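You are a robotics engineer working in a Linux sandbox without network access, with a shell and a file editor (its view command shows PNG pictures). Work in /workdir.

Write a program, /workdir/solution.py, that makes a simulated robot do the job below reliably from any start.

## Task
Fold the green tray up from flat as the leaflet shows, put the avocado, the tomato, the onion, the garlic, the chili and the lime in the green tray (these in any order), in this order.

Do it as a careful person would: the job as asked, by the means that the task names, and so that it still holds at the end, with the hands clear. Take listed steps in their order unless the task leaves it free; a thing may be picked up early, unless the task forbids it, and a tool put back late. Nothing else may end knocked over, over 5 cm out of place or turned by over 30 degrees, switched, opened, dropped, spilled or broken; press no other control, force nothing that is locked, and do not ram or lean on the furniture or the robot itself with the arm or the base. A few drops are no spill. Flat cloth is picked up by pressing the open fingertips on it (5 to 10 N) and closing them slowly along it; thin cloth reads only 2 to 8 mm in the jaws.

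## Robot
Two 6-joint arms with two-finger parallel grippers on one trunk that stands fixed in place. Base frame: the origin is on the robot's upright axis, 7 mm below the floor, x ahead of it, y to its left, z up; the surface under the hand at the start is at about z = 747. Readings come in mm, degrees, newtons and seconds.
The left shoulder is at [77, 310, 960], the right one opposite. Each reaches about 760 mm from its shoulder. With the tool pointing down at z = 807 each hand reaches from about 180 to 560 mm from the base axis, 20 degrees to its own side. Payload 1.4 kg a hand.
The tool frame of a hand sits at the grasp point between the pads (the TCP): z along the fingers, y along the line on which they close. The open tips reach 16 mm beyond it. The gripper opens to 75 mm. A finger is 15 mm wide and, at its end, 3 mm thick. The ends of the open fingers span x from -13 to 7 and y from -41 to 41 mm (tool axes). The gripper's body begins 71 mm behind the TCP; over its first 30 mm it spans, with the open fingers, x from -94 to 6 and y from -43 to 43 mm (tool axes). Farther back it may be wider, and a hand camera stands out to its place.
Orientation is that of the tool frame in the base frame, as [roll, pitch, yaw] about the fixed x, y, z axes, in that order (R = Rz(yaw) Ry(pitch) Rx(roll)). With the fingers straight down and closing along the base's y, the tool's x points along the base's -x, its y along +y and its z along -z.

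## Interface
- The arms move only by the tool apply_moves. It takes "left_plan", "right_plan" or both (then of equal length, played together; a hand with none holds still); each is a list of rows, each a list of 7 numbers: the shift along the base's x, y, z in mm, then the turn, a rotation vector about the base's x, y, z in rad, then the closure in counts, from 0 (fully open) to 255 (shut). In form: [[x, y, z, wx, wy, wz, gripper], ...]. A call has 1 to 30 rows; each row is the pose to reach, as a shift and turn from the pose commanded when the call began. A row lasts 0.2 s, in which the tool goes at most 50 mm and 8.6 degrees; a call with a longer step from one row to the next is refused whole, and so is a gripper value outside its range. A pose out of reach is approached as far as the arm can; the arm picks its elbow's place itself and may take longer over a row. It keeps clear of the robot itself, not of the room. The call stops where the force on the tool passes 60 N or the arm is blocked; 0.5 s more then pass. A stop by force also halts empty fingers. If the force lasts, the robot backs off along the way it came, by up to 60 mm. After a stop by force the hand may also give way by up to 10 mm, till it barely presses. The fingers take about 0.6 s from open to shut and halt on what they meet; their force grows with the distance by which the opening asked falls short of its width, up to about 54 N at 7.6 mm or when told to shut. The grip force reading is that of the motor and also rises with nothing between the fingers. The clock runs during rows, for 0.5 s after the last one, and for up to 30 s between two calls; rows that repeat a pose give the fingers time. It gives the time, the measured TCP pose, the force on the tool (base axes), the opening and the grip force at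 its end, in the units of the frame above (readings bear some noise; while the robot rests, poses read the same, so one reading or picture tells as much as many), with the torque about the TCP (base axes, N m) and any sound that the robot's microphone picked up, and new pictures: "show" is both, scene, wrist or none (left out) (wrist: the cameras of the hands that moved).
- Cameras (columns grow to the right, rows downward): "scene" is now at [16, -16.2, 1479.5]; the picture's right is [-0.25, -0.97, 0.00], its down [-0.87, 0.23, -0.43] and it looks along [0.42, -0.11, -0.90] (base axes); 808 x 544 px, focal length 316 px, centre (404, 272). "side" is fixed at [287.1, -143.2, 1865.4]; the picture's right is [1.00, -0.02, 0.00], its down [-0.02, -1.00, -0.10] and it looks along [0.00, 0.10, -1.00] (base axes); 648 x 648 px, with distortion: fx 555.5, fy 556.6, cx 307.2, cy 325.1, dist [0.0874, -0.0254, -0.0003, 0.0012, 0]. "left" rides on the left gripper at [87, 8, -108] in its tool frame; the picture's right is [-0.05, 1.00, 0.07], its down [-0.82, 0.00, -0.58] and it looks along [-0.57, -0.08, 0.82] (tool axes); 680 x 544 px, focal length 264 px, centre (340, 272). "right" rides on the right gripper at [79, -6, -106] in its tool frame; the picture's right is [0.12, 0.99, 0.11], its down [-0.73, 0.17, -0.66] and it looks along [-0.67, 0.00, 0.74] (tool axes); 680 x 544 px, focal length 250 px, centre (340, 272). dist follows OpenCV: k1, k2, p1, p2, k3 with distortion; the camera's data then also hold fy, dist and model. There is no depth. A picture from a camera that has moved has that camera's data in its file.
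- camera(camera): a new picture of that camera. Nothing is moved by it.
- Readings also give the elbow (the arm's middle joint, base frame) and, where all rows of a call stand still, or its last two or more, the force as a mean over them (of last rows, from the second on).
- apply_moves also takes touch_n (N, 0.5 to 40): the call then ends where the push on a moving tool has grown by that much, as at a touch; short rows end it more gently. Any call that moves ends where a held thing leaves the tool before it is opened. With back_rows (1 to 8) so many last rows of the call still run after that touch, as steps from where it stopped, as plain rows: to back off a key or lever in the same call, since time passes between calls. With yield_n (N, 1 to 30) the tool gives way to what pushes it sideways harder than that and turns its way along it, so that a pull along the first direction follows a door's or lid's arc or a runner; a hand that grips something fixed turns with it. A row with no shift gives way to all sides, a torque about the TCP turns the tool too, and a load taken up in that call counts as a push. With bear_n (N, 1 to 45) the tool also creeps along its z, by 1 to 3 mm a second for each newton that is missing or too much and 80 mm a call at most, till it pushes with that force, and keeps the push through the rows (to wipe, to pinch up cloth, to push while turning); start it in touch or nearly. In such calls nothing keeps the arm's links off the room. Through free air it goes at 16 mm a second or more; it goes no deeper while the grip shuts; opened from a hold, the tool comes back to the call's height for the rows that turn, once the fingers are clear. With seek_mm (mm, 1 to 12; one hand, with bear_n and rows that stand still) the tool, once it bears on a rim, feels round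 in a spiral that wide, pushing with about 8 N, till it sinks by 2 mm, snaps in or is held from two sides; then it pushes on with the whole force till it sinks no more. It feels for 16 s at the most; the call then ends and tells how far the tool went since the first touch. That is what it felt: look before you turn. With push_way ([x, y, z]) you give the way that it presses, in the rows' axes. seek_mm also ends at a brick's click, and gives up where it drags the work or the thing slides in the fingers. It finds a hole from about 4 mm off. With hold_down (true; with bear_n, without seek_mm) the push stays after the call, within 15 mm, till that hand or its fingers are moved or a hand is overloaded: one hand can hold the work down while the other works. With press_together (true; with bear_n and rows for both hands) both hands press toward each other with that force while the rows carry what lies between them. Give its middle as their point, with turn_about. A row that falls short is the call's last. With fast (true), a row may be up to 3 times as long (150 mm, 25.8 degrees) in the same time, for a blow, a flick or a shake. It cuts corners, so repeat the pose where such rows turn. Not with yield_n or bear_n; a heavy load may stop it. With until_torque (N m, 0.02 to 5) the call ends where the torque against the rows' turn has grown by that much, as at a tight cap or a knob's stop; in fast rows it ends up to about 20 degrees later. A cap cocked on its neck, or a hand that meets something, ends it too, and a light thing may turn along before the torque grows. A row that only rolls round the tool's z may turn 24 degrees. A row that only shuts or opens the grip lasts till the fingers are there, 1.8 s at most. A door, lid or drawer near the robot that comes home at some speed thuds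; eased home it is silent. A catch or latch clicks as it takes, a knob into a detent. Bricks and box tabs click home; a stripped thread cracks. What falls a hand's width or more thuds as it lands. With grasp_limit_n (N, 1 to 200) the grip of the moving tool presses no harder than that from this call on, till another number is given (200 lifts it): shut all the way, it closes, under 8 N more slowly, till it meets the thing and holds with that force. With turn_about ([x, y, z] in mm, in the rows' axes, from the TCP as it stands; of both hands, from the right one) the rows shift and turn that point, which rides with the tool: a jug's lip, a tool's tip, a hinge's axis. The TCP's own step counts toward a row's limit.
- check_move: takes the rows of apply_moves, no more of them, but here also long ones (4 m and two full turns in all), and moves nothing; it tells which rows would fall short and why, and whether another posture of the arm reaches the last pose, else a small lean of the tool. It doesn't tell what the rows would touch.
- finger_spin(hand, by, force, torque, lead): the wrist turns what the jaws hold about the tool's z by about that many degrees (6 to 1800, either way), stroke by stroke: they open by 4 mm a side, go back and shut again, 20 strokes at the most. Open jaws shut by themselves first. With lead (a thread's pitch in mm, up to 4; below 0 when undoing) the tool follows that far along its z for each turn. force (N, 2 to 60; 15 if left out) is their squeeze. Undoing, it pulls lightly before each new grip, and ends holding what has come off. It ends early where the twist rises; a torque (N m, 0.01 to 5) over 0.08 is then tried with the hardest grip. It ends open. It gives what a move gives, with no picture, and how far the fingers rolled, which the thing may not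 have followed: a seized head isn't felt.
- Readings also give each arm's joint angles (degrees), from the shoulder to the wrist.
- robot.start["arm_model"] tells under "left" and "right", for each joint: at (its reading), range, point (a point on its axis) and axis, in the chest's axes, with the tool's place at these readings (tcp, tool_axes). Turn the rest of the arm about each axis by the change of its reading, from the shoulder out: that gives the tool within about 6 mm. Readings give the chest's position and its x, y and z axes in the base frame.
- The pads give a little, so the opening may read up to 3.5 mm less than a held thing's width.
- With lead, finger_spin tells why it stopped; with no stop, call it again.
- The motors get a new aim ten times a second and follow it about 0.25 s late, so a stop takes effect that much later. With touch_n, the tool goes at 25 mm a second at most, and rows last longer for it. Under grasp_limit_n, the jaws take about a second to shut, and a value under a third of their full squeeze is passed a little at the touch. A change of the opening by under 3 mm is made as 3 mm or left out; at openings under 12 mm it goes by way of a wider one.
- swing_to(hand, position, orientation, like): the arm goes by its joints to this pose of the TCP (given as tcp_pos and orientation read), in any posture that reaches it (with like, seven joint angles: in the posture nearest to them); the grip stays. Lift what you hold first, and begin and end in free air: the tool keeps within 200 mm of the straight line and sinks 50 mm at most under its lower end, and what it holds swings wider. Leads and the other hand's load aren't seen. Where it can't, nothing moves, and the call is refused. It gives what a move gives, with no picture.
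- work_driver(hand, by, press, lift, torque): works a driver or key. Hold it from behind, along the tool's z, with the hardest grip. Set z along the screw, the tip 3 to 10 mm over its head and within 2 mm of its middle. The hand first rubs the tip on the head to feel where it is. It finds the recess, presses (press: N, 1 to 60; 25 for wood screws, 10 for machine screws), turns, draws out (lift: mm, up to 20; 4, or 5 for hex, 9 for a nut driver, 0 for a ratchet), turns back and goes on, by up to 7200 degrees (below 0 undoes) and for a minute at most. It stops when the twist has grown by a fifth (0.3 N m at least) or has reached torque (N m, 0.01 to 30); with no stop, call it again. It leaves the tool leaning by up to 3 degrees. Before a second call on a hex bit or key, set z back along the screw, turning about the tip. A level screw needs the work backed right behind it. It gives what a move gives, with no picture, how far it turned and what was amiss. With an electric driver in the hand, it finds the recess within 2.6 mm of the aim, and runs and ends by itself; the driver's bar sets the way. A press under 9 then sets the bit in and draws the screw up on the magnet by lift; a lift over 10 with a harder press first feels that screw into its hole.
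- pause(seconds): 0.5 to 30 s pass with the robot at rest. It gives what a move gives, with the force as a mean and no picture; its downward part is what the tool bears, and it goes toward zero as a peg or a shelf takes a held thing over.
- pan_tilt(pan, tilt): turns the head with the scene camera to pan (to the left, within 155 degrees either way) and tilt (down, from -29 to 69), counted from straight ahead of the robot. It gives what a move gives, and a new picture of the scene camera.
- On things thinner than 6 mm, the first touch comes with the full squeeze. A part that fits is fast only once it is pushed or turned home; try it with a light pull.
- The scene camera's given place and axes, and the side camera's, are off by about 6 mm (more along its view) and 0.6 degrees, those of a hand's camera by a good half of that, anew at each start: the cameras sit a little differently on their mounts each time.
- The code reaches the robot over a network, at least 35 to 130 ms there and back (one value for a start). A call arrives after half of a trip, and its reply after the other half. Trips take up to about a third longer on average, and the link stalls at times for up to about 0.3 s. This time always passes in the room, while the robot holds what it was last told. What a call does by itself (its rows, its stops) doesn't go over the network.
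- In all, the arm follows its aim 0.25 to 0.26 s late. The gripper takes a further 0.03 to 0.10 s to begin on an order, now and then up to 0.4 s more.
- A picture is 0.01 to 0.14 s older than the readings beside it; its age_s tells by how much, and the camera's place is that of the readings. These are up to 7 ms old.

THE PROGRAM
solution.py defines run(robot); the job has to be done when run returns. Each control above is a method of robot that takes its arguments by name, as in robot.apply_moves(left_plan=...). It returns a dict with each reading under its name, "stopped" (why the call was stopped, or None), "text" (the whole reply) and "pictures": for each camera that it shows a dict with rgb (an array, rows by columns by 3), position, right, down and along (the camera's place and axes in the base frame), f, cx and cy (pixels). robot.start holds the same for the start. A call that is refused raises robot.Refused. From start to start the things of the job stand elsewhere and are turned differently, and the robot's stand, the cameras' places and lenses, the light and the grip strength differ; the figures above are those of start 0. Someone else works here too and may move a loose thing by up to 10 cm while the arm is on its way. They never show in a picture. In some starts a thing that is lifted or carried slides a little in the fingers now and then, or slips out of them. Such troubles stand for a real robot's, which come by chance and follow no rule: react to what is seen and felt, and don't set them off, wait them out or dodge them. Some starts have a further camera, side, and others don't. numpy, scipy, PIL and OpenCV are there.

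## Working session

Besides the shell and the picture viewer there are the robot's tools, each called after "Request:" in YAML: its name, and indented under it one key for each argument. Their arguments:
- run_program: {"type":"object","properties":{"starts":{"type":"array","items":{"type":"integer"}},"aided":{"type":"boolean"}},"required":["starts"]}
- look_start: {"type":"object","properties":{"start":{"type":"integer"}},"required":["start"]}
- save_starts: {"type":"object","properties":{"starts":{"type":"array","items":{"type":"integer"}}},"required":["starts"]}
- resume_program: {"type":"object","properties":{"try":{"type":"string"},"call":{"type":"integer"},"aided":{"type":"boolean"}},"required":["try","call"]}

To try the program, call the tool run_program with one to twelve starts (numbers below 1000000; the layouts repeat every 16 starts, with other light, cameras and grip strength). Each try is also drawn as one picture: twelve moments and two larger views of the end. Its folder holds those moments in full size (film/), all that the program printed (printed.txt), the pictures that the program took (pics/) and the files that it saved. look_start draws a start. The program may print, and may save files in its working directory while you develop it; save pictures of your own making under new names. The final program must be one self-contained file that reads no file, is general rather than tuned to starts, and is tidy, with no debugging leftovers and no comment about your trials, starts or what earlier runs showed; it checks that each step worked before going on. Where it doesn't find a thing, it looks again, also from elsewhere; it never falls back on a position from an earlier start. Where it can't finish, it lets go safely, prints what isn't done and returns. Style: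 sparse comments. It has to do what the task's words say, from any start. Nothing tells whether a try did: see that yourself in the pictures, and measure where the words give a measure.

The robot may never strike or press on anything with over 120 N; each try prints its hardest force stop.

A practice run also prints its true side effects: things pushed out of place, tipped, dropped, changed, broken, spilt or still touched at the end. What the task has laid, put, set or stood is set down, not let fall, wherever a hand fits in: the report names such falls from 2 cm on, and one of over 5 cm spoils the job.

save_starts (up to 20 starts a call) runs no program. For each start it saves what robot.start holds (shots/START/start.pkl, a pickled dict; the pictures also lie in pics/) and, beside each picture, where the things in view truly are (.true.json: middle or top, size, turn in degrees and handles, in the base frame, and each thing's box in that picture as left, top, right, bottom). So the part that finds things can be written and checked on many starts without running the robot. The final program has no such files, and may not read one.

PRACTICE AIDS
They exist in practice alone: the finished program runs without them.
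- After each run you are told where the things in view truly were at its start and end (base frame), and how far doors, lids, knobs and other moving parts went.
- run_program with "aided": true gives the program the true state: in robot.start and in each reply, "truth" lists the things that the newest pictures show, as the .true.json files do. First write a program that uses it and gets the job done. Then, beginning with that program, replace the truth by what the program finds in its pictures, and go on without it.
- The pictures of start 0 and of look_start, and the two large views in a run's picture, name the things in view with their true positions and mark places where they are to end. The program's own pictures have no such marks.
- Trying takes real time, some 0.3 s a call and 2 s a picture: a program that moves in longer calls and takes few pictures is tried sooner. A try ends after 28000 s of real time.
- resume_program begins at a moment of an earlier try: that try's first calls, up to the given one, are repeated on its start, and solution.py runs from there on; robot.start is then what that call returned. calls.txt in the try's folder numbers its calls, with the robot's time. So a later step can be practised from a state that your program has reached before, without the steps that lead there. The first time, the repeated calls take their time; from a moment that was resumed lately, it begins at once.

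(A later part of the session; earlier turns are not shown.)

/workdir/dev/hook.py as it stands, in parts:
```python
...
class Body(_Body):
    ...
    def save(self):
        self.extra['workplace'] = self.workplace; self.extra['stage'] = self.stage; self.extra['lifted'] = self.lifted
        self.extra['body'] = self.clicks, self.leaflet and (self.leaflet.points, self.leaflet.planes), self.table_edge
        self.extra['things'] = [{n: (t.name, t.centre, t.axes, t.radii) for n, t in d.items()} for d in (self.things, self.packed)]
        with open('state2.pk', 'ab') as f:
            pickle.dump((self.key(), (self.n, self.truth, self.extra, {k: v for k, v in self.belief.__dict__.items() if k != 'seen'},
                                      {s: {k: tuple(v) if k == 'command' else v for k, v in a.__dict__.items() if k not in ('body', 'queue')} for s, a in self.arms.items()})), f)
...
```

View /workdir/runs/134_start197/film.png

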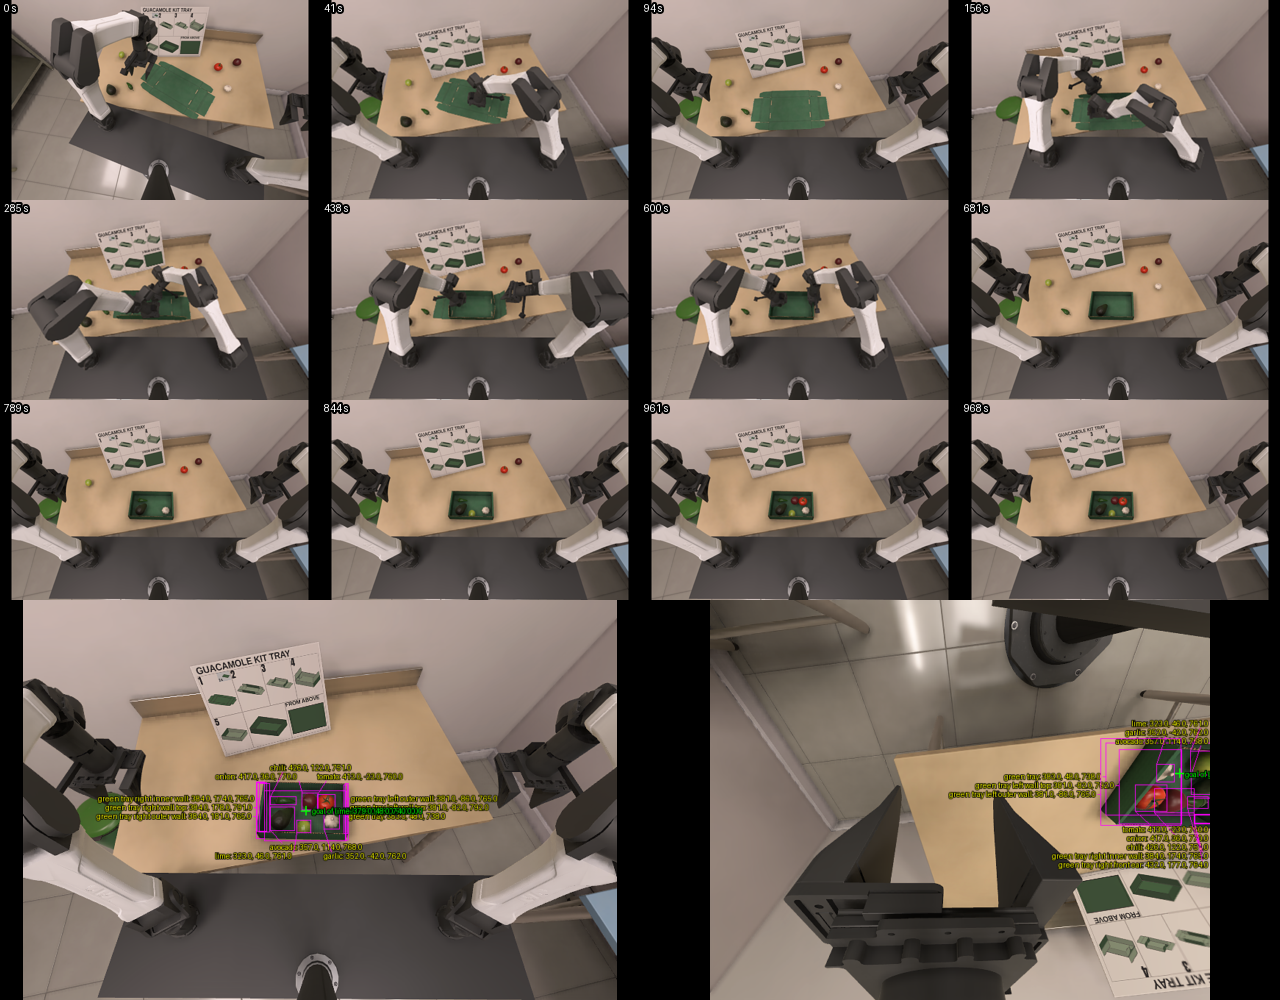

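```bash
cd /workdir && python3 - <<'E'
import glob
from PIL import Image, ImageDraw
ds=sorted(glob.glob('runs/134_start*'))
W,H=400,300
sheet=Image.new('RGB',(W*4,H*3))
for i,d in enumerate(ds):
    im=Image.open(sorted(glob.glob(d+'/film/*.png'))[-1]).convert('RGB')
    w,h=im.size
    c=im.crop((int(w*.5-w*.16),int(h*.53-w*.12),int(w*.5+w*.16),int(h*.53+w*.12))).resize((W,H),Image.LANCZOS)
    ImageDraw.Draw(c).text((4,4),d.split('start')[1],fill=(255,255,0))
    sheet.paste(c,(W*(i%4),H*(i//4)))
sheet.save('/tmp/ends134.png')
E
cat runs/134_start196/printed.txt; cmp solution.py runs/134_start189/solution.py && echo SAME
```

```text
Beginning a step anew: stopped in row 6 (left hand): the force on the tool passed its limit at 60 N (the readings are from after the stop); the commanded pose is now the measured one.
The tray is folded and packed.
SAME
```

View /tmp/ends134.png

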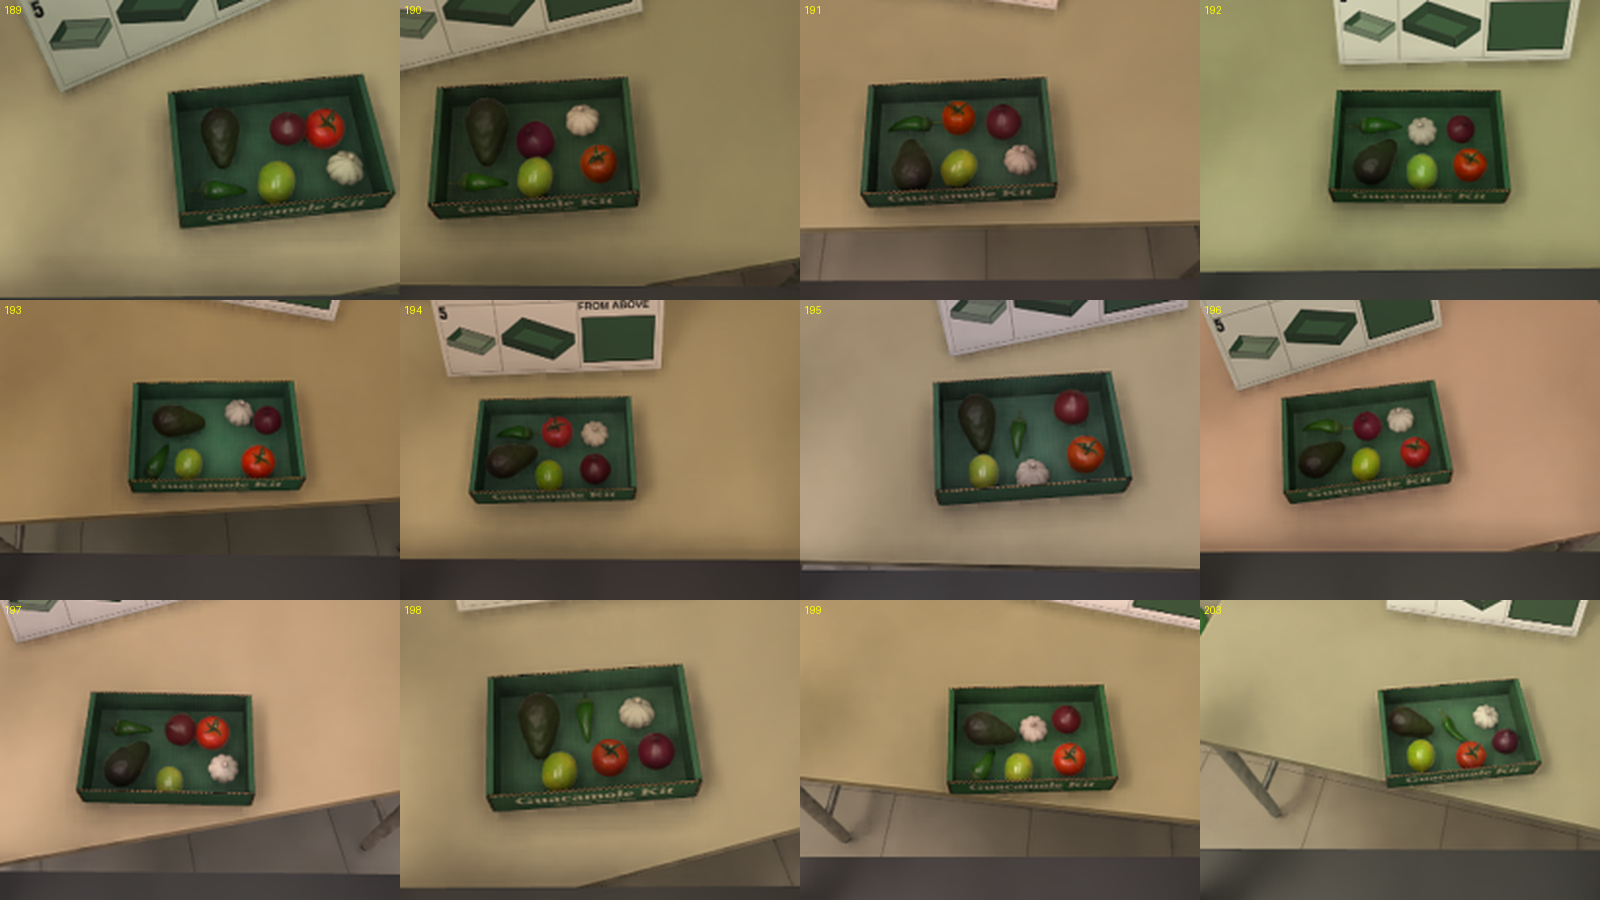

